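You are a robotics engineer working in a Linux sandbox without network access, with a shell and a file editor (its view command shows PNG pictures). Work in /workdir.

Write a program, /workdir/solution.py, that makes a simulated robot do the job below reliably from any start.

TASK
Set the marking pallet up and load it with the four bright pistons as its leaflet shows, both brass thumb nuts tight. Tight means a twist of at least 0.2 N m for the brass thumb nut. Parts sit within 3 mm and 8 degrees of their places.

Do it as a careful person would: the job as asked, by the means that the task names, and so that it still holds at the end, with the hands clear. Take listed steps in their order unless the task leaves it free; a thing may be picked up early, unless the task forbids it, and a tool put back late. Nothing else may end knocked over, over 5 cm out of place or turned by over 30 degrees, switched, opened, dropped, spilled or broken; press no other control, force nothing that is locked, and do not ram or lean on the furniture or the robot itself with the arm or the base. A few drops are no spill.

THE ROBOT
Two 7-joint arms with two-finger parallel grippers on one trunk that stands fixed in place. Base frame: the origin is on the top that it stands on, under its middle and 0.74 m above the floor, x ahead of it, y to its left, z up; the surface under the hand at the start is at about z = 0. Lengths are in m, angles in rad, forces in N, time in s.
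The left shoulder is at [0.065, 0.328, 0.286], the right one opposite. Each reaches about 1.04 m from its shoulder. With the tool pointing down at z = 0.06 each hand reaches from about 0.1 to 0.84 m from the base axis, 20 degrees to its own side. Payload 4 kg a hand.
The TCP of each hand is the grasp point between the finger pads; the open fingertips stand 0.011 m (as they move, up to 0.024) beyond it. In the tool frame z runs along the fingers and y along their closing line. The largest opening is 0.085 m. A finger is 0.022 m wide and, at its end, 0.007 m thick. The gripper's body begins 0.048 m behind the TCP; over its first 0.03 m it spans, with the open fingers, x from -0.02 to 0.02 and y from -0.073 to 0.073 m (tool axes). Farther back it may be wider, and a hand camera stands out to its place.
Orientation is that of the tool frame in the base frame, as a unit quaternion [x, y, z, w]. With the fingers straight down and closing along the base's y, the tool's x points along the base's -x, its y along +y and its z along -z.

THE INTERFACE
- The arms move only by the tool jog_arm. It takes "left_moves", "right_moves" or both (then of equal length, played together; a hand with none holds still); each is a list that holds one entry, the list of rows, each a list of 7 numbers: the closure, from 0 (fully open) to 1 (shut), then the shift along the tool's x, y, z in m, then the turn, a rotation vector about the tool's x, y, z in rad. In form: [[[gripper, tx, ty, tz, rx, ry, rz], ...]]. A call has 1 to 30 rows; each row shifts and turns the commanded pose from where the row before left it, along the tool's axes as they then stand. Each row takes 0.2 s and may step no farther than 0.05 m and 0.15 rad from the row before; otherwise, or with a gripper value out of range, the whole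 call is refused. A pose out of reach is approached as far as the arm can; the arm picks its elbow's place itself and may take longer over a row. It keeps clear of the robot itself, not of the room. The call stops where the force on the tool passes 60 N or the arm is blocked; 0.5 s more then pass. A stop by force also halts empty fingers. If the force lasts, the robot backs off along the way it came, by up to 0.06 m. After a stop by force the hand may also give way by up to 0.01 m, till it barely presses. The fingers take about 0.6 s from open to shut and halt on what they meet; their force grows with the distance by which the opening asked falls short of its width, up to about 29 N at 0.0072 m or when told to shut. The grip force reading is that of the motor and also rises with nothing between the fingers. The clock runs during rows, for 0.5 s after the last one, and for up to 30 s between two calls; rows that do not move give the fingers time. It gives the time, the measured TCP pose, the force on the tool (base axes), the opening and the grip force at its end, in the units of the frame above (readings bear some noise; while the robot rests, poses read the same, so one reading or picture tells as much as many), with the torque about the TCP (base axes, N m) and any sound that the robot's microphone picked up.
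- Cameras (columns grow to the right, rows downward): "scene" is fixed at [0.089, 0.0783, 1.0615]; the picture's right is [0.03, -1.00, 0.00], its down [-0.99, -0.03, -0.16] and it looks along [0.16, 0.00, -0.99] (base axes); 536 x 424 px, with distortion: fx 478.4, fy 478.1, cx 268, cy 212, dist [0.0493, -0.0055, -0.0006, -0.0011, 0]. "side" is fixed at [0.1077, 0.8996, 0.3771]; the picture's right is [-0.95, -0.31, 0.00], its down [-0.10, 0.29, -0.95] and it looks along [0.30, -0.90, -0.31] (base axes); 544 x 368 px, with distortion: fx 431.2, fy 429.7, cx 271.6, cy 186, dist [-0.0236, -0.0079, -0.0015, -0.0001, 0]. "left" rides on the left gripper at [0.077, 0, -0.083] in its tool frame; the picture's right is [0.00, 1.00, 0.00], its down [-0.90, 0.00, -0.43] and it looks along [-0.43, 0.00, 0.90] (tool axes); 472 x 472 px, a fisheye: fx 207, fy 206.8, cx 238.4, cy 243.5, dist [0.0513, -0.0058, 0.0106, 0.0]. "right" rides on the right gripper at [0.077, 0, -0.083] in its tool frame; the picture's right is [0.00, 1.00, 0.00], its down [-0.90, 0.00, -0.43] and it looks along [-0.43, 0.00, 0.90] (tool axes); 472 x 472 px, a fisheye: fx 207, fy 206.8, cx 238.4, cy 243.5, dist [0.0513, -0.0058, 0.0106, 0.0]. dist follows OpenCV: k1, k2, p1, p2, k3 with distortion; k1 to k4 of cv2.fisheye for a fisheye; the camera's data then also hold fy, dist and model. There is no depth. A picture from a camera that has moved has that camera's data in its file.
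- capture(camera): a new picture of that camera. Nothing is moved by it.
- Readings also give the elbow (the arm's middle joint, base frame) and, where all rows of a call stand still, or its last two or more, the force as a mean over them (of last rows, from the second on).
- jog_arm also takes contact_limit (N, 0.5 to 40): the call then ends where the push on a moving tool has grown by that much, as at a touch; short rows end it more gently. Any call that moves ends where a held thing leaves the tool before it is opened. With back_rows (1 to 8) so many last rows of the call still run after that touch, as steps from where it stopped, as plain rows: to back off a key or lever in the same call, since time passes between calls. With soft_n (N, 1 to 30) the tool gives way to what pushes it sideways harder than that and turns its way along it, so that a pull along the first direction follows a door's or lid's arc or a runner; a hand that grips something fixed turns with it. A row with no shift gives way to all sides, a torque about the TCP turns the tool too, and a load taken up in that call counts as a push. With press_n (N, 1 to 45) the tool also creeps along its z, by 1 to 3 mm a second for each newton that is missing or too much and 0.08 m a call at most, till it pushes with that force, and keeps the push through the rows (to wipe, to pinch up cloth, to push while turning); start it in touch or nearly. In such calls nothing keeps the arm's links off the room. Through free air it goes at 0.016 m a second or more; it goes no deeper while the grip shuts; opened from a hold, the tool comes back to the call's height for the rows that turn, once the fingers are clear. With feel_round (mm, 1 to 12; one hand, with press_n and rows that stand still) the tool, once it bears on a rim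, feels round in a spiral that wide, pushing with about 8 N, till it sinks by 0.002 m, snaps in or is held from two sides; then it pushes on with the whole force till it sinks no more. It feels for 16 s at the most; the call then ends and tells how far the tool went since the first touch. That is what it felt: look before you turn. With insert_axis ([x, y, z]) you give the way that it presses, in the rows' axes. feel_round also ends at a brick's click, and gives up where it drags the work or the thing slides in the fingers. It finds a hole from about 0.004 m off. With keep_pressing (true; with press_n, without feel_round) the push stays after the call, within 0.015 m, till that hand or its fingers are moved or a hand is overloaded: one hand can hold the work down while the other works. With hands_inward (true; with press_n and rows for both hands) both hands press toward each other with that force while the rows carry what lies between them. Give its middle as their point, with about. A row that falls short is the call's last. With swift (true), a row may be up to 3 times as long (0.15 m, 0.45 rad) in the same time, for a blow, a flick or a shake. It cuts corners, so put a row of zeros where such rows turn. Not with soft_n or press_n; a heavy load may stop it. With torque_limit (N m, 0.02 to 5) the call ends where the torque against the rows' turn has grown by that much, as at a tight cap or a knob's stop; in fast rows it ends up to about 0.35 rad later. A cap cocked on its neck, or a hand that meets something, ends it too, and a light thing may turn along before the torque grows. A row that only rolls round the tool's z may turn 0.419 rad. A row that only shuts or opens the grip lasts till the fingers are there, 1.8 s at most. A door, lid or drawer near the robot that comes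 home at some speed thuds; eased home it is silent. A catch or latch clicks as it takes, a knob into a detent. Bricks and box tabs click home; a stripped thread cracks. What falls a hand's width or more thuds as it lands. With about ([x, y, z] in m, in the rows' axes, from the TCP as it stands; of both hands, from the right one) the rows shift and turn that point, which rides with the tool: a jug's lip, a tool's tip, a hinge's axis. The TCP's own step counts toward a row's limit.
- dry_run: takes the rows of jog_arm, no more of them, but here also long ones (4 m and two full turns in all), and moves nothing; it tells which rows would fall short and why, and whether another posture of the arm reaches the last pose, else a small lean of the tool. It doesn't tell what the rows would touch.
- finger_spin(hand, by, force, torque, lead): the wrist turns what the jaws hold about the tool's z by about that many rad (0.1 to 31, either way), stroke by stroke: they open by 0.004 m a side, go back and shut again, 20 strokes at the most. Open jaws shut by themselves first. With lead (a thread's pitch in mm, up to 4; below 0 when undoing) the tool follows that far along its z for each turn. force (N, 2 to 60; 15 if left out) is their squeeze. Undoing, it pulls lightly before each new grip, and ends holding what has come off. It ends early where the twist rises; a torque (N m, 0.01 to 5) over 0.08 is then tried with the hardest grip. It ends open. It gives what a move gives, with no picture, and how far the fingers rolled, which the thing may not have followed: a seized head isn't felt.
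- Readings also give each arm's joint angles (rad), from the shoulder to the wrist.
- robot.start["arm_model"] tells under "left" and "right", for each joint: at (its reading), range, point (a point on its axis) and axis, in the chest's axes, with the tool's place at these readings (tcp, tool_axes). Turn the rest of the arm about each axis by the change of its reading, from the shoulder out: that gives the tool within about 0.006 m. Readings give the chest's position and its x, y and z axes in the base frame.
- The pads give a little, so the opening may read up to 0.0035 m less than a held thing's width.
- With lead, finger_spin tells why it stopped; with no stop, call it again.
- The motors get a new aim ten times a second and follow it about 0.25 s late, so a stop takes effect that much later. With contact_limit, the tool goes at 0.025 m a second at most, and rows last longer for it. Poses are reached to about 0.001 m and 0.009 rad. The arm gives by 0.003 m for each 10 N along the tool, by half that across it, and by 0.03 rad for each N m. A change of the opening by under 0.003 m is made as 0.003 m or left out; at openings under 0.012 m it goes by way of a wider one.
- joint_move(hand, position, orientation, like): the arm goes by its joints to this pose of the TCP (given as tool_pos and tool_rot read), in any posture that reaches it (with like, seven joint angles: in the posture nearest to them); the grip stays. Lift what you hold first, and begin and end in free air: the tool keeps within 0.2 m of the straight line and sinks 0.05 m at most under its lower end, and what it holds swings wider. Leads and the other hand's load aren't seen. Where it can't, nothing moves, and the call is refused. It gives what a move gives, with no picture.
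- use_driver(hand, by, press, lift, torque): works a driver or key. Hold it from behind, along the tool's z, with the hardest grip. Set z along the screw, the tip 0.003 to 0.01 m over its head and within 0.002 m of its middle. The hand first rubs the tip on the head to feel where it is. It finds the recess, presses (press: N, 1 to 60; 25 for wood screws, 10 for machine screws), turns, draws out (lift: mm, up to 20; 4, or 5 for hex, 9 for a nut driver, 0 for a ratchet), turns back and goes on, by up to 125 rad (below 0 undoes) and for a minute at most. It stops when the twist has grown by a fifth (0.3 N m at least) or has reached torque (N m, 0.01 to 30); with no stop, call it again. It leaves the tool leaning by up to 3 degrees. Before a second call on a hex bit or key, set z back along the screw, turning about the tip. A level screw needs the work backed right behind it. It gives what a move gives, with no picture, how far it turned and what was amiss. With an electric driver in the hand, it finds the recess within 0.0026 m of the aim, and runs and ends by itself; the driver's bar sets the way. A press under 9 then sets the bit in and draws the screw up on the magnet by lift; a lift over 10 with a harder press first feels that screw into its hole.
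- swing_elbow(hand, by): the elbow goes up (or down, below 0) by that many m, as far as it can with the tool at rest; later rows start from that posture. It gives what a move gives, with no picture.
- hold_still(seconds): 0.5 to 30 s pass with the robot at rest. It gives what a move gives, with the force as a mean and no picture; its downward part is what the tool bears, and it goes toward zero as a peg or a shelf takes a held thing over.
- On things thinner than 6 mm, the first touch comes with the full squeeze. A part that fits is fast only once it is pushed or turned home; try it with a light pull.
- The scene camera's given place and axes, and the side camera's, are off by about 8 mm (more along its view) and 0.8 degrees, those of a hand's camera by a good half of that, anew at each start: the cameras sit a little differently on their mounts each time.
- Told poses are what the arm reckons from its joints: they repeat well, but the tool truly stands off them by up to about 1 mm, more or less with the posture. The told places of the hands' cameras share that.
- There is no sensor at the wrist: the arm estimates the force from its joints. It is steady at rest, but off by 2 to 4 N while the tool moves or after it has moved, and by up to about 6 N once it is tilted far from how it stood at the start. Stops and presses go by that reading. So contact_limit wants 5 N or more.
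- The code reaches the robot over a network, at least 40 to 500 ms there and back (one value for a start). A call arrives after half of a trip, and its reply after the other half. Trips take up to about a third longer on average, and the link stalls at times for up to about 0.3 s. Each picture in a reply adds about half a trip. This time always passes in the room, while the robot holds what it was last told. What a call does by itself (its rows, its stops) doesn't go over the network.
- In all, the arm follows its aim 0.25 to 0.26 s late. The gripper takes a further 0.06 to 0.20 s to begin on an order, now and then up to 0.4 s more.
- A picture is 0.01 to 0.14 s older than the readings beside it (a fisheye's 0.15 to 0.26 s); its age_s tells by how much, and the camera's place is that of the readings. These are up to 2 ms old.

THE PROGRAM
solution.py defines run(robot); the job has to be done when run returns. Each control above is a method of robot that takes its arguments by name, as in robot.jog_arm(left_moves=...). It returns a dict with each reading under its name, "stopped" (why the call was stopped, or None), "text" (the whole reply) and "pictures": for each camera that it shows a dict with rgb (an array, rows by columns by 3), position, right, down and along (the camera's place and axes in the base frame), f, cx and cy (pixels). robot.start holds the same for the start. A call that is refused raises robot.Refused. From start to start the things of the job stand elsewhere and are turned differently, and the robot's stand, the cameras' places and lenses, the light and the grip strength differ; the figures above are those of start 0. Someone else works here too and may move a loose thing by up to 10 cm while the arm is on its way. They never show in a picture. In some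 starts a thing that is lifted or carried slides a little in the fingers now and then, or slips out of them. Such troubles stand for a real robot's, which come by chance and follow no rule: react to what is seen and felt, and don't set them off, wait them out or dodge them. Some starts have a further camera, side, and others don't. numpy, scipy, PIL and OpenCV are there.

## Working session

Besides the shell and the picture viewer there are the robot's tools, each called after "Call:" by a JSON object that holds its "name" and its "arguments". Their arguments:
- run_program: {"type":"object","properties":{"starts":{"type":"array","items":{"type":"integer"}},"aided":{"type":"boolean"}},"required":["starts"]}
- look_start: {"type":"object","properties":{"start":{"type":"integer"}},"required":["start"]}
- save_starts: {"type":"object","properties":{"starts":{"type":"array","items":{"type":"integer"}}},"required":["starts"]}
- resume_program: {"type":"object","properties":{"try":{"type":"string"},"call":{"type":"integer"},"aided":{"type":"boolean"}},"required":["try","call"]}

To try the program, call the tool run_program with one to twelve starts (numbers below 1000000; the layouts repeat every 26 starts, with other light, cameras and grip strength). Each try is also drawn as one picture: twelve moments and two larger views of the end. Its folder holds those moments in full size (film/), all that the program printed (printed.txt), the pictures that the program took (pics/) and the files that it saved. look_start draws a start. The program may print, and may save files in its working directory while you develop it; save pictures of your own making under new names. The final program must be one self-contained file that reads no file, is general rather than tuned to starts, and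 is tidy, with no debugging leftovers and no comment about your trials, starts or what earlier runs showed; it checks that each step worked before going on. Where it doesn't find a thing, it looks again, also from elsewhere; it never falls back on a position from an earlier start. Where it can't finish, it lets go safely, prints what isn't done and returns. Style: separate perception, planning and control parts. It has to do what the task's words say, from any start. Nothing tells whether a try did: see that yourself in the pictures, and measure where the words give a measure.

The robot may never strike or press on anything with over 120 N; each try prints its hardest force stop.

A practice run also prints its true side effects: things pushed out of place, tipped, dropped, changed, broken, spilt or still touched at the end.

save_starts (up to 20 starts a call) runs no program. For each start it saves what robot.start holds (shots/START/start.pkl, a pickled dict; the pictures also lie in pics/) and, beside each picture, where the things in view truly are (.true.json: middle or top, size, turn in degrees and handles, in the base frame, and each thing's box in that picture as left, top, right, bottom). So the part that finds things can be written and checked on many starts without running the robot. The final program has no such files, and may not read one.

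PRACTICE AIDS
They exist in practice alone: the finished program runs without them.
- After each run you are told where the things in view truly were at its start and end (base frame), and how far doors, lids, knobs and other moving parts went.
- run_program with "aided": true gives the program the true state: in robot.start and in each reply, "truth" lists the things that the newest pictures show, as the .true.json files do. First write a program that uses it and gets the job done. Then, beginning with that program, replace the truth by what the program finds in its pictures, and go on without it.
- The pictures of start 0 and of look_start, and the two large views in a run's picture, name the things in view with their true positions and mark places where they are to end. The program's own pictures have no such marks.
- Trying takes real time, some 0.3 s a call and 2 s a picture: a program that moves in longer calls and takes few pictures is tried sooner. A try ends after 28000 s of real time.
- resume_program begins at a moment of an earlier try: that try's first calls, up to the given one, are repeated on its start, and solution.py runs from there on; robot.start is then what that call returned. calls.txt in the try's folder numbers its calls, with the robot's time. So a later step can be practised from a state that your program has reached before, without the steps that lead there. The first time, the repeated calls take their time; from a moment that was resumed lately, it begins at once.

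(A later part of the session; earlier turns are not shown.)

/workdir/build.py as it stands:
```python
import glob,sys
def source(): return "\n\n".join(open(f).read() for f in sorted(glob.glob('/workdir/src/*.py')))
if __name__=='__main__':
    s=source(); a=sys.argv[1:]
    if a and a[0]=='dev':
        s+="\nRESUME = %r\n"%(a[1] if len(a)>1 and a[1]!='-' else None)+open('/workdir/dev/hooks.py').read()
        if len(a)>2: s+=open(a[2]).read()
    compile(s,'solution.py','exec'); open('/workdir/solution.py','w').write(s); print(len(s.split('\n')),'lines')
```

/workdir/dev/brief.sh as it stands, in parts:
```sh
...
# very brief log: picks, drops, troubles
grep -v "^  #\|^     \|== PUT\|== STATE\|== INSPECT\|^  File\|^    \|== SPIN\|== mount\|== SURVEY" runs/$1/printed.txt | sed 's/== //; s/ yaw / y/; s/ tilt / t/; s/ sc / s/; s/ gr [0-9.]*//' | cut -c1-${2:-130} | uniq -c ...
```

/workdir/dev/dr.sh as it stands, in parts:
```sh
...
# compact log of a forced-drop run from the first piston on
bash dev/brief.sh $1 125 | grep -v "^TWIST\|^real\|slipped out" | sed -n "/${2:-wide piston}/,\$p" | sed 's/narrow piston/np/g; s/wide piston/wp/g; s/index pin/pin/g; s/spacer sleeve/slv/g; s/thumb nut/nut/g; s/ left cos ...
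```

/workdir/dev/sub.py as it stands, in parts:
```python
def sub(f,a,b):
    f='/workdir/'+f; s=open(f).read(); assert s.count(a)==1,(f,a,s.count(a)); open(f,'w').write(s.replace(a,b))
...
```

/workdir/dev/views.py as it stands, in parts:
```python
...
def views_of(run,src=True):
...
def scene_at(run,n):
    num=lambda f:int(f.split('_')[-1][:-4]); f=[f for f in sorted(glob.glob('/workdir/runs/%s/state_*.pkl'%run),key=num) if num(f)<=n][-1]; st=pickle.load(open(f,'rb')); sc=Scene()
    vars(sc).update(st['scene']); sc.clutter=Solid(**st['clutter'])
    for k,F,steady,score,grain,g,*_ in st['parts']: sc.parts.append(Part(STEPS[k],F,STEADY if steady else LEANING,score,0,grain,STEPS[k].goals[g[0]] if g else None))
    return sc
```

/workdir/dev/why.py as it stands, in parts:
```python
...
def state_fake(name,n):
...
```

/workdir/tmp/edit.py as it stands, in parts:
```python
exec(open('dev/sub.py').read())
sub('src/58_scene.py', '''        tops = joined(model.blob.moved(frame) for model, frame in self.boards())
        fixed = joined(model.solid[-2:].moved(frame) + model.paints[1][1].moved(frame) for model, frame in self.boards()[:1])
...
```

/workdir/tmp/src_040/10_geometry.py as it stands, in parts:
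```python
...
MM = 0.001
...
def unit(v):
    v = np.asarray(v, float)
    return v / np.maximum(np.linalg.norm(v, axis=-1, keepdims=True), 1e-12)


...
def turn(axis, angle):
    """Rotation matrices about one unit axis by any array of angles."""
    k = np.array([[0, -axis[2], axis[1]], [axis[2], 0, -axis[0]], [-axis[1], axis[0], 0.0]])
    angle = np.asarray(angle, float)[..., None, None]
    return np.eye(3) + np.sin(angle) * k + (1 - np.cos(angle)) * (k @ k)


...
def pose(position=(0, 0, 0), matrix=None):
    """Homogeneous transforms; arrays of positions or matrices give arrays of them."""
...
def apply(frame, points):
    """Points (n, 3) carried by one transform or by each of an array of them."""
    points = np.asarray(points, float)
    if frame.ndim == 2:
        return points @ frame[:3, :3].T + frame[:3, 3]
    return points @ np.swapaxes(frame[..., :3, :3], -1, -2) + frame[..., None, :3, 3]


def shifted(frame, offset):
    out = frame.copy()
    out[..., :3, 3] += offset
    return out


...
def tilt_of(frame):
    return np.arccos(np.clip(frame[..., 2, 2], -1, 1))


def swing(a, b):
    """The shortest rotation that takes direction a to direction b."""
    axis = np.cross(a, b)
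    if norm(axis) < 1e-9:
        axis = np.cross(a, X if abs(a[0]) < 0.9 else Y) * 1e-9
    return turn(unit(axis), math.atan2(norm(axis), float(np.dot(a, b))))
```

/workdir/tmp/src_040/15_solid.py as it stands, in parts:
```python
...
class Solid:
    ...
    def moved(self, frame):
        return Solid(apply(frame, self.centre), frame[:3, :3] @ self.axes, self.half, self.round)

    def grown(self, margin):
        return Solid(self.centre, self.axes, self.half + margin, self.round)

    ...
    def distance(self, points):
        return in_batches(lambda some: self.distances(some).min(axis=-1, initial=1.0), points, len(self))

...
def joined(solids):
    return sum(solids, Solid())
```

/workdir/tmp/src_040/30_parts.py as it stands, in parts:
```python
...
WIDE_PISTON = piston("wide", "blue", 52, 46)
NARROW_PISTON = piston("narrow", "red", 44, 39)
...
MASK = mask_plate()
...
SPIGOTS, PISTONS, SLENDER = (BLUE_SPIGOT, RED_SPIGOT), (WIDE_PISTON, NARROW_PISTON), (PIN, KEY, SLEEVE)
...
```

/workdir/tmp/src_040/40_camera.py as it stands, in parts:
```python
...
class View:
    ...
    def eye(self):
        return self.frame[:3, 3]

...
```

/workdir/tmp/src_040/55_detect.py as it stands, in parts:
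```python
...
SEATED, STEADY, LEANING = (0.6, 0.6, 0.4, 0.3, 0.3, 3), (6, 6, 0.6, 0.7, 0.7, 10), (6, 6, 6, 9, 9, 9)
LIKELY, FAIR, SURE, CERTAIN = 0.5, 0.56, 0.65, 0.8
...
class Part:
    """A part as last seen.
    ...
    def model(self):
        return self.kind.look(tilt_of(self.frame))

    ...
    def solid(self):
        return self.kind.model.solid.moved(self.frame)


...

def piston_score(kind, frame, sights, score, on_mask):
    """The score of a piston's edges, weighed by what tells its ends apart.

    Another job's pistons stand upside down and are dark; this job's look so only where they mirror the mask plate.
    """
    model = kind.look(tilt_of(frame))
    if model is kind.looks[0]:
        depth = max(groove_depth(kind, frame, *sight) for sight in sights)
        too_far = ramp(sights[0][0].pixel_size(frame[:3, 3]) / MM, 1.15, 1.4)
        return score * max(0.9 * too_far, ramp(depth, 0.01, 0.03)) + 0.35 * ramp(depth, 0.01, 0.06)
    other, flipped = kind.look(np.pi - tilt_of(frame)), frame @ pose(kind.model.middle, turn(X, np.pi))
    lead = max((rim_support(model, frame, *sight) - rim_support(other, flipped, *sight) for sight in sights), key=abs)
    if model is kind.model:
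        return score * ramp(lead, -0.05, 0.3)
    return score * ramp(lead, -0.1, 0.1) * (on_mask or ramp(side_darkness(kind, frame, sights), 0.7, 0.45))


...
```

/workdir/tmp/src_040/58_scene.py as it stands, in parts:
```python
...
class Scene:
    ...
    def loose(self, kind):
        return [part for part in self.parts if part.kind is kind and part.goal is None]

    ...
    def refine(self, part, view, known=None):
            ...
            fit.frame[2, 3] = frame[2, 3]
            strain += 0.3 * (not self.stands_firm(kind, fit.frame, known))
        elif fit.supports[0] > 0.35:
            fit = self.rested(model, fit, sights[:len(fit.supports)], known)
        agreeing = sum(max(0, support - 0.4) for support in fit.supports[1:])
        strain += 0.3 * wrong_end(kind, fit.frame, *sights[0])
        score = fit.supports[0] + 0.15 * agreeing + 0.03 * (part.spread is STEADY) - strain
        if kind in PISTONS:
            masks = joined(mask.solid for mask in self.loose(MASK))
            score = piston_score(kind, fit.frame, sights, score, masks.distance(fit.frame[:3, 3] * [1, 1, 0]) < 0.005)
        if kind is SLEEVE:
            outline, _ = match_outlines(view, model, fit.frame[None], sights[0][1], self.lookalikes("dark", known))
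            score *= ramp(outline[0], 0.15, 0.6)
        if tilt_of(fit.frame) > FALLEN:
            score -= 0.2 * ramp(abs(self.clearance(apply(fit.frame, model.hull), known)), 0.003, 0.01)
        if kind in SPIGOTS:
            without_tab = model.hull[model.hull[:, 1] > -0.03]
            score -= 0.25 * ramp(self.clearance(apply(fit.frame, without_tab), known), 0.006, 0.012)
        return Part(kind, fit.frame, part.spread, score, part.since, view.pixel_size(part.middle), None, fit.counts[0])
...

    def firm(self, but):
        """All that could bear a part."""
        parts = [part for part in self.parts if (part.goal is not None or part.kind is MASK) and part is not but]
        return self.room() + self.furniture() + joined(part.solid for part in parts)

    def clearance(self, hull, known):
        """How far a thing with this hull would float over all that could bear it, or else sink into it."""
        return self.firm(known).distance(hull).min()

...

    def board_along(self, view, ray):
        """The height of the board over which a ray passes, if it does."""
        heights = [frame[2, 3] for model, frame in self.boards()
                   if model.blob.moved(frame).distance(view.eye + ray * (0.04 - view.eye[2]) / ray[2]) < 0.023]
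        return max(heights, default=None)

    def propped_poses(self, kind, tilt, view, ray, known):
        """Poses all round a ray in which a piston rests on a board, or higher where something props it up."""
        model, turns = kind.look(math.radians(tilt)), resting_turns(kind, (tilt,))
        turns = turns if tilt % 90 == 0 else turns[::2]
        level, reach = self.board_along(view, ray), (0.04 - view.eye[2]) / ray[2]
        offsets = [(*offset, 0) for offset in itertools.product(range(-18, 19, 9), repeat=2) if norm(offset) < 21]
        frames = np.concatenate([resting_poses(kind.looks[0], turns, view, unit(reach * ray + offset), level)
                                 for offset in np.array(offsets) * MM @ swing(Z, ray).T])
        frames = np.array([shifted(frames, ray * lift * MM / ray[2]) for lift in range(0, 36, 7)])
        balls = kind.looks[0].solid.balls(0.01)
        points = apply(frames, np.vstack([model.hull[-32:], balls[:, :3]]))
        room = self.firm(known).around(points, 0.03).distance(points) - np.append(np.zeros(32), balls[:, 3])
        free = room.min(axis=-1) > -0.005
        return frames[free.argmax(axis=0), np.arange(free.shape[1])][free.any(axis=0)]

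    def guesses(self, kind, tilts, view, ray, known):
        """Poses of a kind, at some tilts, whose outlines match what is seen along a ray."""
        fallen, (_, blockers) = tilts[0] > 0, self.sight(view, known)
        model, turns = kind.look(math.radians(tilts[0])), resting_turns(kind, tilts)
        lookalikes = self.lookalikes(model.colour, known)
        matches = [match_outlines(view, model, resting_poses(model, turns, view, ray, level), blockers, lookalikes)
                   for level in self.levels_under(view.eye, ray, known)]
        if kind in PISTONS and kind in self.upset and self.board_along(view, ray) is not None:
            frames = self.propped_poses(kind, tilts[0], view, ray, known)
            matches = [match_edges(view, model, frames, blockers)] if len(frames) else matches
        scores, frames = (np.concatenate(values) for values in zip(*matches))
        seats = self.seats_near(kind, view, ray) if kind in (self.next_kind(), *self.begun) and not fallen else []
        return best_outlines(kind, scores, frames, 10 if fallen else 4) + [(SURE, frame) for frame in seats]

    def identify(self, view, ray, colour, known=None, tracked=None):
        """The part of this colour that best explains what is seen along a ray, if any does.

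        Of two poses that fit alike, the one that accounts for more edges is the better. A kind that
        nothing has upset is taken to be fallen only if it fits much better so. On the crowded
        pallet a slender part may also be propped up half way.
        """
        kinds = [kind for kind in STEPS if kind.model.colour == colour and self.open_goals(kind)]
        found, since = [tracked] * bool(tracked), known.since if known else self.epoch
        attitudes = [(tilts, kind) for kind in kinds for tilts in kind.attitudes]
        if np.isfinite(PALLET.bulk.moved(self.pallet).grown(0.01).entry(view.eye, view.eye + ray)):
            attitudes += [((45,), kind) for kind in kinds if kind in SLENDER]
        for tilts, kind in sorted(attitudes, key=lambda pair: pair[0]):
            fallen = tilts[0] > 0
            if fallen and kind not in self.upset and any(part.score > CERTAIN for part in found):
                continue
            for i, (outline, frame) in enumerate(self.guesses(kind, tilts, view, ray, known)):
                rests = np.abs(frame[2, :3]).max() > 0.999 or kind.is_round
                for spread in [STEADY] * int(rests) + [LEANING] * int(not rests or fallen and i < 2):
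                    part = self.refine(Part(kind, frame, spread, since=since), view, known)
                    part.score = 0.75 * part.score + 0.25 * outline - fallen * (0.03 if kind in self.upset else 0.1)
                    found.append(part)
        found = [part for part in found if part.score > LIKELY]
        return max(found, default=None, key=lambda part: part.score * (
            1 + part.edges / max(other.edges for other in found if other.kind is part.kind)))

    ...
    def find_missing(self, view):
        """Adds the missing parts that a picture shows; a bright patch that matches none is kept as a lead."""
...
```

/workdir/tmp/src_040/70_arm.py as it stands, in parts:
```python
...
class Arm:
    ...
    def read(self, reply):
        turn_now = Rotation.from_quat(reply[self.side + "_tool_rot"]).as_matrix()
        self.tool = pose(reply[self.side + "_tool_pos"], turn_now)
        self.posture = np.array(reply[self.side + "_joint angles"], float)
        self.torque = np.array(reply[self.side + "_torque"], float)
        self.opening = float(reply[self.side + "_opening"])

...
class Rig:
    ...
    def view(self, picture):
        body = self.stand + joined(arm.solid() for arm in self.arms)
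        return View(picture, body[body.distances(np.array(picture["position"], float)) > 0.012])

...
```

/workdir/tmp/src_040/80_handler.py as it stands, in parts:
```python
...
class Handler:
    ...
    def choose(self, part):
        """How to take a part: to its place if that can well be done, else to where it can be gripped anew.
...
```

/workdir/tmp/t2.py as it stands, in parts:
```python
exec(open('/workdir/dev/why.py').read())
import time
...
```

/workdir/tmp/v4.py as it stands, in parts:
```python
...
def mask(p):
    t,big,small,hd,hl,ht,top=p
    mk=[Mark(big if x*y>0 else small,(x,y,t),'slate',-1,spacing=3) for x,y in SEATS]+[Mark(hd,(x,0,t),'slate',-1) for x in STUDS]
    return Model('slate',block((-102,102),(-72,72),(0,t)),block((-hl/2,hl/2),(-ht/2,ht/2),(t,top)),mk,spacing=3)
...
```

View /workdir/tmp/p.png

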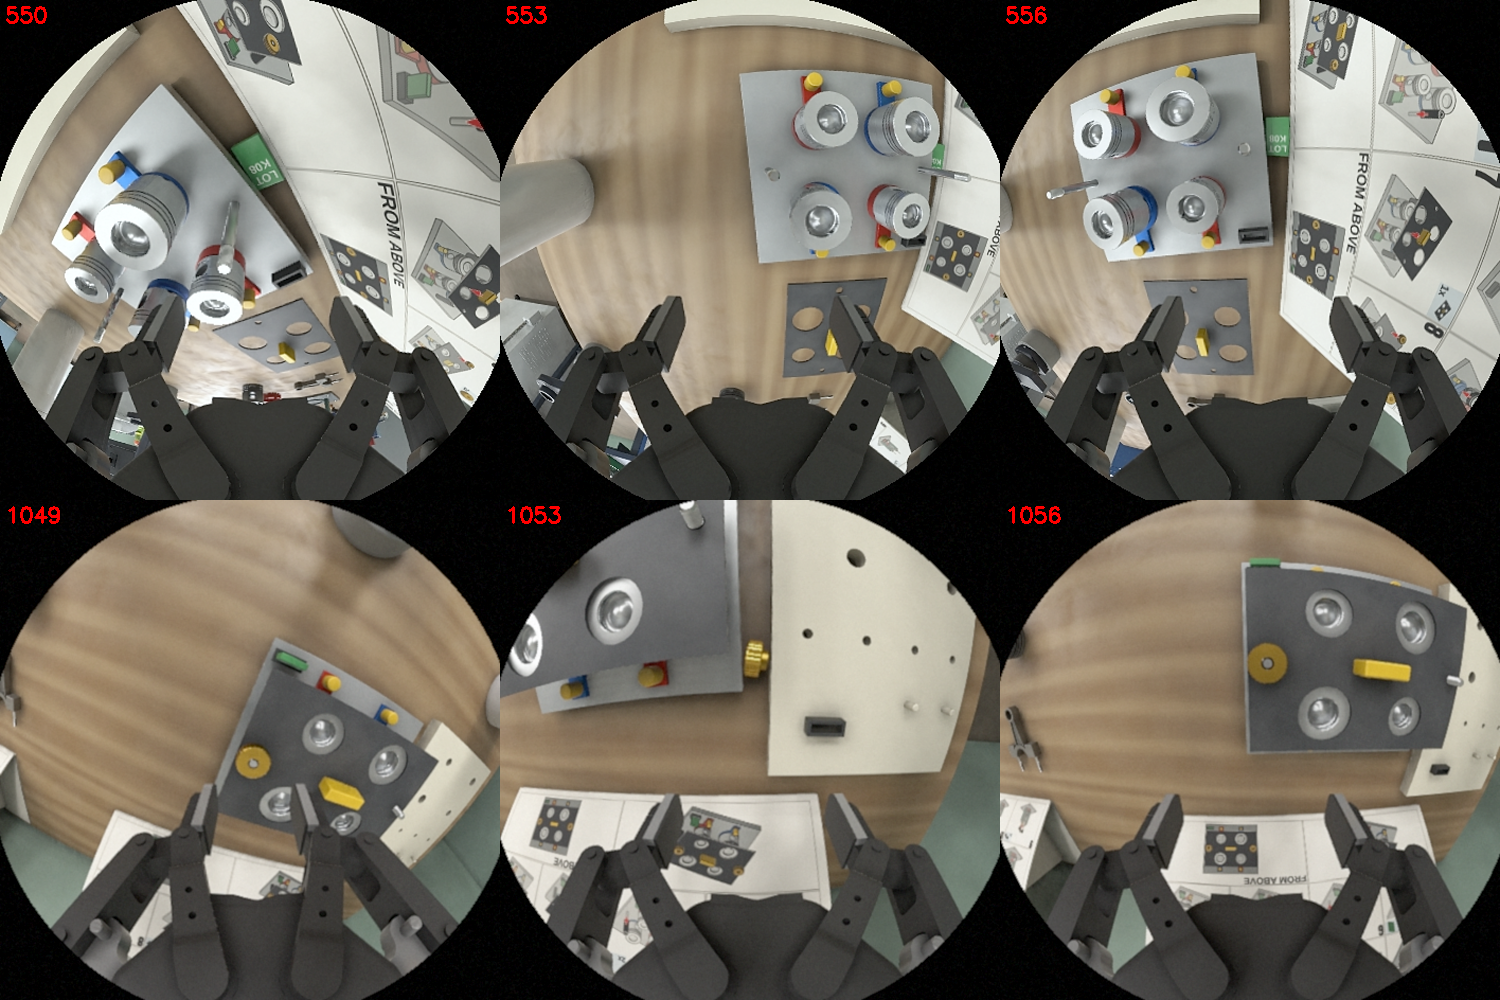

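```bash
cd /workdir && for s in 156 159 163 167 171 179; do echo == $s; grep "DROP .*piston\|PICK .*piston\|NOWAY .*piston\|STATE.*piston" runs/039_start$s/printed.txt | sed 's/narrow piston/np/; s/wide piston/wp/; s/ bore.*grip//; s/ on pallet.*//' | awk '/STATE/{st=$3; next} {print st, $0}' | cut -c1-100 | grep -v "tilt 0.0 .* S " ; done
```

```text
== 156
281 == DROP wp (338.1 13.9 120.8) yaw 91.1 tilt 8.2
399 == PICK wp (344.0 13.9 28.7) yaw 88.8 tilt 10.3 sc 0.62 gr 0.79 S 0 goal 3.5s
496 == DROP np (306.0 -29.3 120.3) yaw -88.0 tilt 10.4
551 == DROP np (344.0 75.3 119.3) yaw 88.9 tilt 5.1
578 == PICK np (343.3 73.1 18.5) yaw 91.9 tilt 0.5 sc 1.04 gr 0.96 S 0 goal 2.2s
== 159
269 == DROP wp (195.3 585.6 119.8) yaw -4.4 tilt 3.9
283 == PICK wp (127.3 549.1 25.7) yaw 22.3 tilt 90.0 sc 0.97 gr 1.14 S 3 STAGE90 120.0s
310 == PICK wp (501.7 366.6 27.4) yaw 15.2 tilt 92.2 sc 0.90 gr 0.83 L 0 STAGE0 7.9s
368 == PICK wp (501.1 321.8 -0.2) yaw 152.5 tilt 1.1 sc 0.72 gr 0.70 S 0 goal 0.6s
397 == DROP np (247.7 618.9 119.5) yaw -8.6 tilt 6.8
== 163
274 == DROP wp (317.2 21.4 119.9) yaw -89.1 tilt 5.2
333 == PICK wp (323.6 28.5 37.0) yaw -39.7 tilt 90.2 sc 0.71 gr 0.85 L 0 STAGE0 13.4s
336 == PICK wp (321.7 20.6 62.4) yaw -41.7 tilt 90.0 sc 0.74 gr 0.88 L 0 STAGE0 13.3s
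388 == PICK wp (439.9 59.4 -0.2) yaw 81.2 tilt 1.1 sc 0.96 gr 0.99 S 0 goal 0.7s
431 == DROP np (251.7 -1.4 119.7) yaw -94.0 tilt 1.8
488 == PICK np (230.6 -172.0 21.7) yaw -76.6 tilt 90.0 sc 1.10 gr 0.60 S 0 STAGE0 11.7s
507 == PICK np (270.2 -119.2 0.3) yaw 156.2 tilt 0.7 sc 1.09 gr 0.99 S 0 goal 0.5s
507 == DROP np (302.5 52.7 119.8) yaw -91.9 tilt 5.5
531 == NOWAY np (317.7 67.6 33.0) yaw -122.5 tilt 87.2 sc 0.85 gr 1.12 L bore 0.0
540 == PICK np (318.1 62.5 40.1) yaw -123.3 tilt 92.0 sc 0.85 gr 0.82 S 0 STAGE92 125.8s
566 == PICK np (232.4 -119.2 22.0) yaw 89.1 tilt 89.7 sc 0.98 gr 0.83 L 0 STAGE0 7.4s
== 167
294 == DROP wp (364.7 212.2 120.5) yaw -86.0 tilt 1.7
307 == PICK wp (364.5 214.0 42.9) yaw -66.8 tilt 74.1 sc 0.87 gr 0.93 S 0 STAGE0 19.8s
354 == PICK wp (321.4 60.2 -1.0) yaw 136.8 tilt 0.7 sc 0.92 gr 0.67 S 0 goal 0.6s
381 == DROP np (314.1 174.7 120.0) yaw -92.5 tilt 4.6
394 == PICK np (305.9 166.4 18.0) yaw -17.2 tilt 0.1 sc 1.03 gr 0.95 S 0 goal 5.3s
418 == PICK np (305.9 166.2 18.0) yaw -98.3 tilt 0.1 sc 1.09 gr 0.97 S 0 goal 4.7s
463 == DROP np (296.8 219.2 119.5) yaw -84.8 tilt 4.9
476 == PICK np (163.0 156.6 39.2) yaw -125.1 tilt 179.1 sc 0.69 gr 1.13 L 0 STAGE90 130.1s
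506 == PICK np (348.4 -29.6 21.4) yaw 30.0 tilt 90.0 sc 0.66 gr 0.63 L 0 STAGE0 8.2s
528 == PICK np (311.0 70.1 -0.7) yaw -94.5 tilt 0.5 sc 0.90 gr 0.64 S 0 goal 0.5s
== 171
285 == DROP wp (343.4 259.1 119.8) yaw 9.3 tilt 2.5
298 == PICK wp (328.9 259.2 17.8) yaw 18.5 tilt 0.9 sc 1.11 gr 0.98 S 0 goal 0.7s
359 == DROP np (446.1 306.3 120.7) yaw 2.4 tilt 5.6
374 == PICK np (461.6 228.3 21.7) yaw -86.0 tilt 90.0 sc 1.25 gr 1.03 S 0 STAGE0 10.2s
427 == PICK np (570.2 49.5 -0.7) yaw 48.4 tilt 0.2 sc 1.09 gr 0.97 S 0 goal 0.5s
427 == DROP np (381.9 349.3 119.5) yaw -175.3 tilt 3.3
449 == PICK np (410.2 355.9 40.0) yaw 46.2 tilt 89.4 sc 0.93 gr 1.13 L 0 STAGE89 138.5s
474 == PICK np (252.5 102.2 22.2) yaw 135.2 tilt 89.6 sc 1.15 gr 0.81 L 0 STAGE0 7.6s
495 == PICK np (288.7 69.2 -0.9) yaw -1.5 tilt 1.9 sc 1.11 gr 0.97 S 0 goal 0.5s
== 179
307 == DROP wp (378.9 1.5 120.5) yaw -85.2 tilt 2.9
320 == PICK wp (387.5 9.0 42.4) yaw -64.2 tilt 72.0 sc 0.84 gr 0.87 L 0 STAGE0 22.5s
374 == PICK wp (309.5 -130.2 -0.8) yaw 144.6 tilt 0.2 sc 1.07 gr 0.95 S 0 goal 0.6s
407 == DROP np (309.6 -5.9 119.6) yaw -78.0 tilt 4.3
503 == PICK np (85.6 -134.7 21.7) yaw -172.8 tilt 90.0 sc 1.03 gr 0.84 S 0 STAGE0 12.1s
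524 == PICK np (581.7 380.1 0.2) yaw -38.3 tilt 0.2 sc 0.96 gr 0.94 S 0 goal 0.6s
550 == DROP np (315.1 -3.3 119.5) yaw -88.5 tilt 4.5
569 == PICK np (234.2 -154.7 38.9) yaw 0.0 tilt 180.0 sc 1.06 gr 0.81 S 0 STAGE90 118.6s
624 == PICK np (330.3 -131.8 23.5) yaw 29.8 tilt 92.9 sc 1.00 gr 0.80 L 0 STAGE0 7.1s
652 == PICK np (288.6 -130.2 0.5) yaw 166.2 tilt 1.8 sc 0.95 gr 0.95 S 0 goal 0.5s
```

```bash
cd /workdir && cat > tmp/t5.py <<'E'
import sys; PARTN=int(sys.argv[1]); sys.argv=sys.argv[:1]
exec(open('/workdir/dev/views.py').read())
import time
CASES=[('038_start181',278,'n',None),('039_start156',282,'w',(344,14,29,10)),('039_start159',400,'n',(284,584,57,180)),('039_start163',275,'w',(322,21,62,90)),('039_start163',508,'n',(318,62,40,92)),
('039_start167',295,'w',(364,214,43,74)),('039_start167',382,'n',(306,166,18,0)),('039_start167',540,'n',(322,115,40,152)),('039_start171',286,'w',(329,259,18,0)),('039_start171',428,'n',(410,356,40,90)),('039_start179',308,'w',(387,9,42,72)),('039_start156',552,'n',(343,73,18,0))]
VV={}
for RUN,after,k,true in CASES[PARTN::2]:
    if RUN not in VV: VV[RUN]=views_of(RUN)
    V=VV[RUN]; K={'n':NARROW_PISTON,'w':WIDE_PISTON}[k]
    st=min(n for n in (int(f.split('_')[-1][:-4]) for f in glob.glob('/workdir/runs/%s/state_*.pkl'%RUN)) if n>after)
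    print(RUN,st,k,true)
    for n in [n for n in sorted(V) if n>st][:4]:
        sc=scene_at(RUN,st); sc.upset.add(K); v=V[n]; sc.views=[v]; old=list(sc.parts); t=time.time()
        sc.find_missing(v)
        print('   ',n,' | '.join('%s %s t%d s%.2f g%.1f %s'%(p.kind.name[0],(p.frame[:3,3]*1e3).round().astype(int),round(np.degrees(tilt_of(p.frame))),p.score,p.grain*1e3,'S' if p.spread is STEADY else 'L') for p in sc.parts if p not in old),'%.0fs'%(time.time()-t),flush=True)
E
(OMP_NUM_THREADS=1 python3 tmp/t5.py 0 > tmp/t5_0.old 2>&1 &  OMP_NUM_THREADS=1 python3 tmp/t5.py 1 > tmp/t5_1.old 2>&1; wait); cat tmp/t5_0.old tmp/t5_1.old
```

```text
038_start181 279 n None
    283 n [357 338  39] t90 s0.97 g1.1 S 4s
    287 n [364 342  43] t93 s0.53 g1.0 S 7s
    290 n [356 338  39] t90 s0.92 g0.9 S 4s
    293  8s
039_start159 417 n (284, 584, 57, 180)
    420  12s
    423  4s
    426 n [-134  395   22] t90 s0.51 g2.4 S 8s
    429 n [285 583  59] t175 s0.59 g1.2 L 9s
039_start163 531 n (318, 62, 40, 92)
    534 n [318  68  33] t87 s0.83 g1.1 L 5s
    537 n [318  63  40] t90 s0.75 g1.1 L 20s
    540 n [318  62  40] t92 s0.85 g0.8 S 15s
    543 n [317  64  40] t86 s0.78 g1.1 L 4s
039_start167 394 n (306, 166, 18, 0)
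    397 n [305 166  15] t1 s0.67 g0.9 S | n [305 166  18] t0 s0.86 g0.9 S 13s
    400 n [306 164  16] t1 s0.71 g1.3 S 21s
    404 n [309 166  16] t2 s0.71 g1.0 S 6s
    408 n [305 165  17] t1 s0.90 g1.0 S 6s
039_start171 298 w (329, 259, 18, 0)
    301 w [329 259  18] t1 s0.93 g0.9 S 19s
    304 w [327 257  16] t1 s0.71 g1.3 S 17s
    307 w [330 261  17] t1 s0.89 g1.0 S 8s
    311 w [330 258  17] t1 s0.97 g1.0 S 15s
039_start179 320 w (387, 9, 42, 72)
    323 w [387   9  42] t72 s0.83 g0.9 L 4s
    326 w [388   9  43] t75 s0.88 g1.1 L 32s
    330  0s
    333  0s
039_start156 295 w (344, 14, 29, 10)
    298  4s
    301 w [344  12  27] t9 s0.70 g1.1 S 29s
    304 w [343  13  28] t10 s0.62 g0.7 S 13s
    307 w [345  13  27] t9 s0.53 g0.8 S 4s
039_start163 291 w (322, 21, 62, 90)
    294 w [326  26  44] t87 s0.66 g1.0 L 3s
    297 w [322  18  59] t89 s0.90 g1.2 L 38s
    300  5s
    303 w [325  26  44] t86 s0.63 g1.0 L 3s
039_start167 307 w (364, 214, 43, 74)
    310 w [364 214  43] t74 s0.88 g0.9 S 4s
    313 w [365 214  43] t73 s0.91 g1.2 L 36s
    317 w [364 213  42] t72 s0.89 g1.0 L 6s
    320  6s
039_start167 543 n (322, 115, 40, 152)
    546  1s
    549 n [318 119  22] t90 s0.59 g1.5 S | n [333 188  24] t14 s0.56 g1.2 S 21s
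    552  1s
    555  1s
039_start171 449 n (410, 356, 40, 90)
    452 n [410 356  40] t89 s0.93 g1.1 L 6s
    455  13s
    458 n [410 355  40] t90 s0.85 g0.9 L 5s
    461 n [410 356  41] t86 s0.60 g0.6 S 6s
039_start156 578 n (343, 73, 18, 0)
    581 n [343  73  18] t1 s0.88 g1.0 S 4s
    584 n [343  74  18] t1 s0.88 g0.9 S 13s
    587 n [343  72  17] t0 s0.94 g0.9 S 9s
    590  14s
```

```bash
cd /workdir && python3 - <<'E'
exec(open('dev/sub.py').read())
f='src/58_scene.py'
sub(f,'''            masks = joined(mask.solid for mask in self.loose(MASK))
            score = piston_score(kind, fit.frame, sights, score, masks.distance(fit.frame[:3, 3] * [1, 1, 0]) < 0.005)
''','''            score = piston_score(kind, fit.frame, sights, score, self.at_a_plate(fit.frame[:3, 3]))
''')
sub(f,'''    def firm(self, but):''','''    def at_a_plate(self, point):
        """Whether a point lies over the loose mask plate, or over or beside a board."""
        masks, boards = joined(mask.solid for mask in self.loose(MASK)), self.boards()
        plates = masks + joined(model.solid.moved(frame).grown(0.025) for model, frame in boards)
        return plates.distance(point * [1, 1, 0]) < 0.005

    def firm(self, but):''')
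sub(f,'''        """Poses all round a ray in which a piston rests on a board, or higher where something props it up."""''','''        """Poses all round a ray in which a piston rests beside a board, on it, or on what stands there."""''')
sub(f,'''        frames = np.array([shifted(frames, ray * lift * MM / ray[2]) for lift in range(0, 36, 7)])
''','''        lifts = [-level, 0.007 - level, *np.arange(0, 36, 7) * MM]
        frames = np.array([shifted(frames, ray * lift / ray[2]) for lift in lifts])
''')
sub(f,'''        nothing has upset is taken to be fallen only if it fits much better so. On the crowded
        pallet a slender part may also be propped up half way.
''','''        nothing has upset is taken to be fallen only if it fits much better so. On the crowded
        pallet a slender part may also be propped up half way, and at a board a piston may lean.
''')
sub(f,'''        for tilts, kind in sorted(attitudes, key=lambda pair: pair[0]):
            fallen = tilts[0] > 0
            if fallen and kind not in self.upset and any(part.score > CERTAIN for part in found):
                continue
''','''        leaning = [((tilt,), kind) for kind in kinds if self.may_be_propped(kind, view, ray) for tilt in (25, 155)]
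        for tilts, kind in sorted(attitudes, key=lambda pair: pair[0]) + leaning:
            fallen = tilts[0] > 0
            unlikely = fallen and kind not in self.upset or (tilts, kind) in leaning
            if unlikely and any(part.score > CERTAIN for part in found):
                continue
''')
sub(f,'''                rests = np.abs(frame[2, :3]).max() > 0.999 or kind.is_round
''','''                rests = (np.abs(frame[2, :3]).max() > 0.999 or kind.is_round) and (tilts, kind) not in leaning
''')
sub(f,'''        if kind in PISTONS and kind in self.upset and self.board_along(view, ray) is not None:
''','''        if self.may_be_propped(kind, view, ray):
''')
sub(f,'''    def propped_poses(self''','''    def may_be_propped(self, kind, view, ray):
        return kind in PISTONS and kind in self.upset and self.board_along(view, ray) is not None

    def propped_poses(self''')
f='src/55_detect.py'
sub(f,'score, on_mask):','score, at_a_plate):')
sub(f,"this job's look so only where they mirror the mask plate.","this job's look so only where they mirror a plate.")
sub(f,'(on_mask or ramp','(at_a_plate or ramp')
E
(OMP_NUM_THREADS=1 python3 tmp/t5.py 0 > tmp/t5_0.new 2>&1 &  OMP_NUM_THREADS=1 python3 tmp/t5.py 1 > tmp/t5_1.new 2>&1; wait); cat tmp/t5_0.new tmp/t5_1.new
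```

```text
038_start181 279 n None
    283 n [357 338  39] t90 s0.97 g1.1 S 5s
    287 n [323 303   6] t38 s0.54 g1.1 L 21s
    290 n [356 338  39] t90 s0.92 g0.9 S 4s
    293  24s
039_start159 417 n (284, 584, 57, 180)
    420 n [286 584  59] t178 s0.76 g1.1 L 28s
    423 n [284 584  57] t178 s0.80 g1.0 L 8s
    426 n [284 585  57] t155 s0.80 g0.9 L 20s
    429 n [285 583  59] t175 s0.59 g1.2 L 22s
039_start163 531 n (318, 62, 40, 92)
    534 n [318  68  33] t87 s0.83 g1.1 L 4s
    537 n [318  63  40] t90 s0.75 g1.1 L 53s
    540 n [318  62  40] t92 s0.85 g0.8 S 32s
    543 n [317  64  40] t86 s0.78 g1.1 L 12s
039_start167 394 n (306, 166, 18, 0)
    397 n [293 168  16] t19 s0.85 g0.9 L 21s
    400 n [306 166  18] t0 s0.82 g1.3 L 55s
    404 n [307 167  18] t1 s0.89 g1.0 L 11s
    408 n [305 165  17] t1 s0.90 g1.0 S 7s
039_start171 298 w (329, 259, 18, 0)
    301 w [329 259  18] t1 s0.93 g0.9 S | w [329 264  20] t5 s0.79 g0.9 L | w [339 262  25] t15 s0.69 g0.9 L 38s
    304 w [329 259  18] t0 s0.83 g1.4 L 23s
    307 w [330 261  17] t1 s0.89 g1.0 S 7s
    311 w [330 258  17] t1 s0.97 g1.0 S | w [328 261  20] t1 s0.77 g1.0 L 19s
039_start179 320 w (387, 9, 42, 72)
    323 w [387   9  42] t72 s0.83 g0.9 L 4s
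    326 w [388   9  43] t75 s0.88 g1.1 L 55s
    330  0s
    333  0s
039_start156 295 w (344, 14, 29, 10)
    298 w [345  20  30] t18 s0.57 g0.8 L 11s
    301 w [344  12  28] t10 s0.82 g1.1 L 74s
    304 w [343  13  28] t10 s0.79 g0.7 L 28s
    307 w [344  14  29] t10 s0.73 g0.8 L 8s
039_start163 291 w (322, 21, 62, 90)
    294 w [326  26  44] t87 s0.66 g1.0 L 7s
    297 w [322  18  59] t89 s0.90 g1.2 L 79s
    300  14s
    303 w [325  26  44] t86 s0.63 g1.0 L 10s
039_start167 307 w (364, 214, 43, 74)
    310 w [364 214  43] t74 s0.88 g0.9 S 5s
    313 w [365 214  43] t73 s0.91 g1.2 L 84s
    317 w [364 213  42] t72 s0.89 g1.0 L 7s
    320  15s
039_start167 543 n (322, 115, 40, 152)
    546  1s
    549 n [318 119  22] t90 s0.59 g1.5 S | n [333 188  24] t14 s0.56 g1.2 S 51s
    552 n [319 126  42] t169 s0.64 g0.9 L 1s
    555  1s
039_start171 449 n (410, 356, 40, 90)
    452 n [410 356  40] t89 s0.93 g1.1 L 5s
    455  23s
    458 n [410 355  40] t90 s0.85 g0.9 L 4s
    461 n [410 356  41] t86 s0.60 g0.6 S 10s
039_start156 578 n (343, 73, 18, 0)
    581 n [343  73  18] t1 s0.88 g1.0 S 3s
    584 n [343  74  18] t1 s0.88 g0.9 S 21s
    587 n [343  72  17] t0 s0.94 g0.9 S 15s
    590 n [345  59  26] t21 s0.51 g0.9 L | n [362 105  51] t32 s0.51 g0.8 L 27s
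```

```bash
cd /workdir && python3 - <<'E'
exec(open('dev/sub.py').read())
f='src/58_scene.py'
sub(f,'''        leaning = [((tilt,), kind) for kind in kinds if self.may_be_propped(kind, view, ray) for tilt in (25, 155)]
''','''        at_edge = self.board_along(view, ray) is None and self.board_along(view, ray, 0.05) is not None
        leaning = [((155,), kind) for kind in kinds if at_edge and kind in PISTONS and kind in self.upset]
''')
sub(f,'''        if self.may_be_propped(kind, view, ray):
''','''        if kind in PISTONS and kind in self.upset and self.board_along(view, ray) is not None:
''')
sub(f,'''    def may_be_propped(self, kind, view, ray):
        return kind in PISTONS and kind in self.upset and self.board_along(view, ray) is not None

''','')
sub(f,'''    def board_along(self, view, ray):
        """The height of the board over which a ray passes, if it does."""''','''    def board_along(self, view, ray, reach=0.023):
        """The height of the board over which a ray passes within some reach, if it does."""''')
sub(f,'''(0.04 - view.eye[2]) / ray[2]) < 0.023]''','''(0.04 - view.eye[2]) / ray[2]) < reach]''')
sub(f,"and at a board a piston may lean.","and a piston may lean on a board's edge.")
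E
sed -i "s/^VV={}/VV={}\nimport os\nif os.environ.get('ONLY'): CASES=[CASES[int(i)] for i in os.environ['ONLY'].split()]/; s/if n>st\]\[:4\]/if n>st][:int(os.environ.get('N',4))]/" tmp/t5.py
export ONLY="7 2" N=5; (OMP_NUM_THREADS=1 python3 tmp/t5.py 0 > tmp/t5_0.new 2>&1 &  OMP_NUM_THREADS=1 python3 tmp/t5.py 1 > tmp/t5_1.new 2>&1; wait); cat tmp/t5_0.new tmp/t5_1.new
```

```text
039_start167 543 n (322, 115, 40, 152)
    546  1s
    549 n [318 119  22] t90 s0.59 g1.5 S | n [333 188  24] t14 s0.56 g1.2 S 21s
    552 n [319 126  42] t169 s0.64 g0.9 L 1s
    555 n [320 127  44] t149 s0.73 g0.8 L 1s
    558 n [320 124  44] t148 s0.71 g1.3 L 6s
039_start159 417 n (284, 584, 57, 180)
    420 n [286 584  59] t178 s0.76 g1.1 L 12s
    423 n [284 584  57] t178 s0.80 g1.0 L 5s
    426 n [284 584  58] t178 s0.73 g0.9 L 9s
    429 n [285 583  59] t175 s0.59 g1.2 L 10s
    432 n [285 584  61] t163 s0.68 g0.9 L 7s
```

```bash
cd /workdir && cat tmp/t2.py; cat > tmp/t6.py <<'E'
exec(open('/workdir/dev/why.py').read())
import time
name,n,p0,ax={'a':('039_start167',543,(320,127,44),None),'b':('039_start159',417,(284,584,57.5),(0,0,-1))}[ARGV[0]]
sc,scout,h=state_fake(name,n); K=NARROW_PISTON
if ax is None: ax=unit(np.array([0,np.sin(np.radians(31)),-np.cos(np.radians(31))])); p0=(320,105,44)
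F=pose(np.array(p0)*MM,swing(Z,np.array(ax,float)) if ax[1] else turn(X,np.pi))
p=Part(K,F,LEANING,0.8,0,0.0009); sc.parts.append(p)
print('clear',sc.clearance(apply(F,K.model.hull),p),'middle',apply(F,K.looks[0].middle))
t=time.time(); r=h.choose(p)
print(r and (r[0].side,r[1].cost,180-np.degrees(tilt_of(r[1].hold)),K.grips.index(r[1].grip),np.degrees(tilt_of(r[1].target.frames[0]))),time.time()-t)
E
(OMP_NUM_THREADS=1 python3 tmp/t6.py a > tmp/a.txt 2>&1 &  OMP_NUM_THREADS=1 python3 tmp/t6.py b > tmp/b.txt 2>&1; wait); cat tmp/a.txt tmp/b.txt; cat dev/drop.py
```

```text
exec(open('/workdir/dev/why.py').read())
import time
sc,scout,h=state_fake('038_start181',279)
a=unit(np.array([-.83,-.55,0])); R=swing(Z,a); p=Part(NARROW_PISTON,pose(np.array([.3409,.3272,.0398])-R@NARROW_PISTON.looks[0].middle,R),STEADY,.95,0,1e-3); sc.parts.append(p)
t=time.time(); w=h.choose(p); print(time.time()-t, w and (w[0].side,w[1].cost,p.kind.grips.index(w[1].grip),np.degrees(tilt_of(w[1].tool)),np.degrees(tilt_of(w[1].target.frames[0]))))
explain(sc,scout,h,p)
s=scout.planner(scout.arm,p).squeezing(p,[]); print(s and (s.cost,s.grip.width))
clear -0.0006187269048033295 middle [0.32  0.115 0.027]
('left', np.float64(9.254705045376912), np.float64(135.0), 0, np.float64(90.0)) 129.50564646720886
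clear 0.000222422621507741 middle [0.284 0.584 0.038]
('left', np.float64(15.590446942765567), np.float64(135.0), 1, np.float64(90.0)) 117.49022889137268


# ---------------- dev test: opens the fingers now and then after a lift, to practise picking up fallen parts ----------------
QUOTA = {BLUE_SPIGOT: 2, RED_SPIGOT: 1, PIN: 2, WIDE_PISTON: 1, NARROW_PISTON: 1, KEY: 1, SLEEVE: 1, MASK: 0, NUT: 1}
_take = Handler.take
def take(h, part, arm, station):
    if 'rng' not in DEV: DEV['rng'] = np.random.default_rng(int(abs(h.scene.pallet[0, 3]) * 1e7) + DEV.get('seed', 0))
    rng, kind, fresh = DEV['rng'], part.kind, not part.fallen and DEV.get('just') is not part.kind
    _take(h, part, arm, station)
    DEV['just'] = None
    if QUOTA[kind] and fresh:
        QUOTA[kind] -= 1; DEV['just'] = kind
        arm = h.scout.arm
        way = unit((h.scene.pallet - arm.tool)[:3, 3] * [1, 1, 0]) * rng.uniform(0, 0.05) + rng.normal(0, 0.004, 3) - rng.uniform(0, 0.03) * Z
        arm.jog(shifted(arm.aim, way) @ pose(matrix=rotation(rng.normal(0, 0.06, 3))), contact_limit=12)
        print('== DROP', kind.name, show(arm.tool @ arm.hold))
        arm.set_opening(arm.opening + 0.006); arm.set_opening(0)
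        DEV['refund'] = 1
        h.scout.check_load(arm)
Handler.take = take
GIVEN_UP = []
_open = Scene.open_goals
Scene.open_goals = lambda sc, kind: [] if kind in GIVEN_UP else _open(sc, kind)
def work(j):
    tries = {kind: 12 + 2 * len(kind.goals) for kind in STEPS}
    while kind := j.scene.next_kind():
        if tries[kind] <= 0:
            print('== GIVE UP', kind.name); GIVEN_UP.append(kind)
            if kind in SPIGOTS or kind in (SLEEVE, MASK): return
            continue
        tries[kind] -= 1
        try:
            j.advance(kind)
            if not j.scene.open_goals(kind): j.scout.inspect()
        except Trouble as trouble:
            print(trouble); j.free_hands(); tries[kind] -= 3 * isinstance(trouble, Fruitless)
        tries[kind] += DEV.pop('refund', 0)
Job.work = work
```

```bash
cd /workdir && python3 build.py dev - dev/drop.py
```

```text
3280 lines
```

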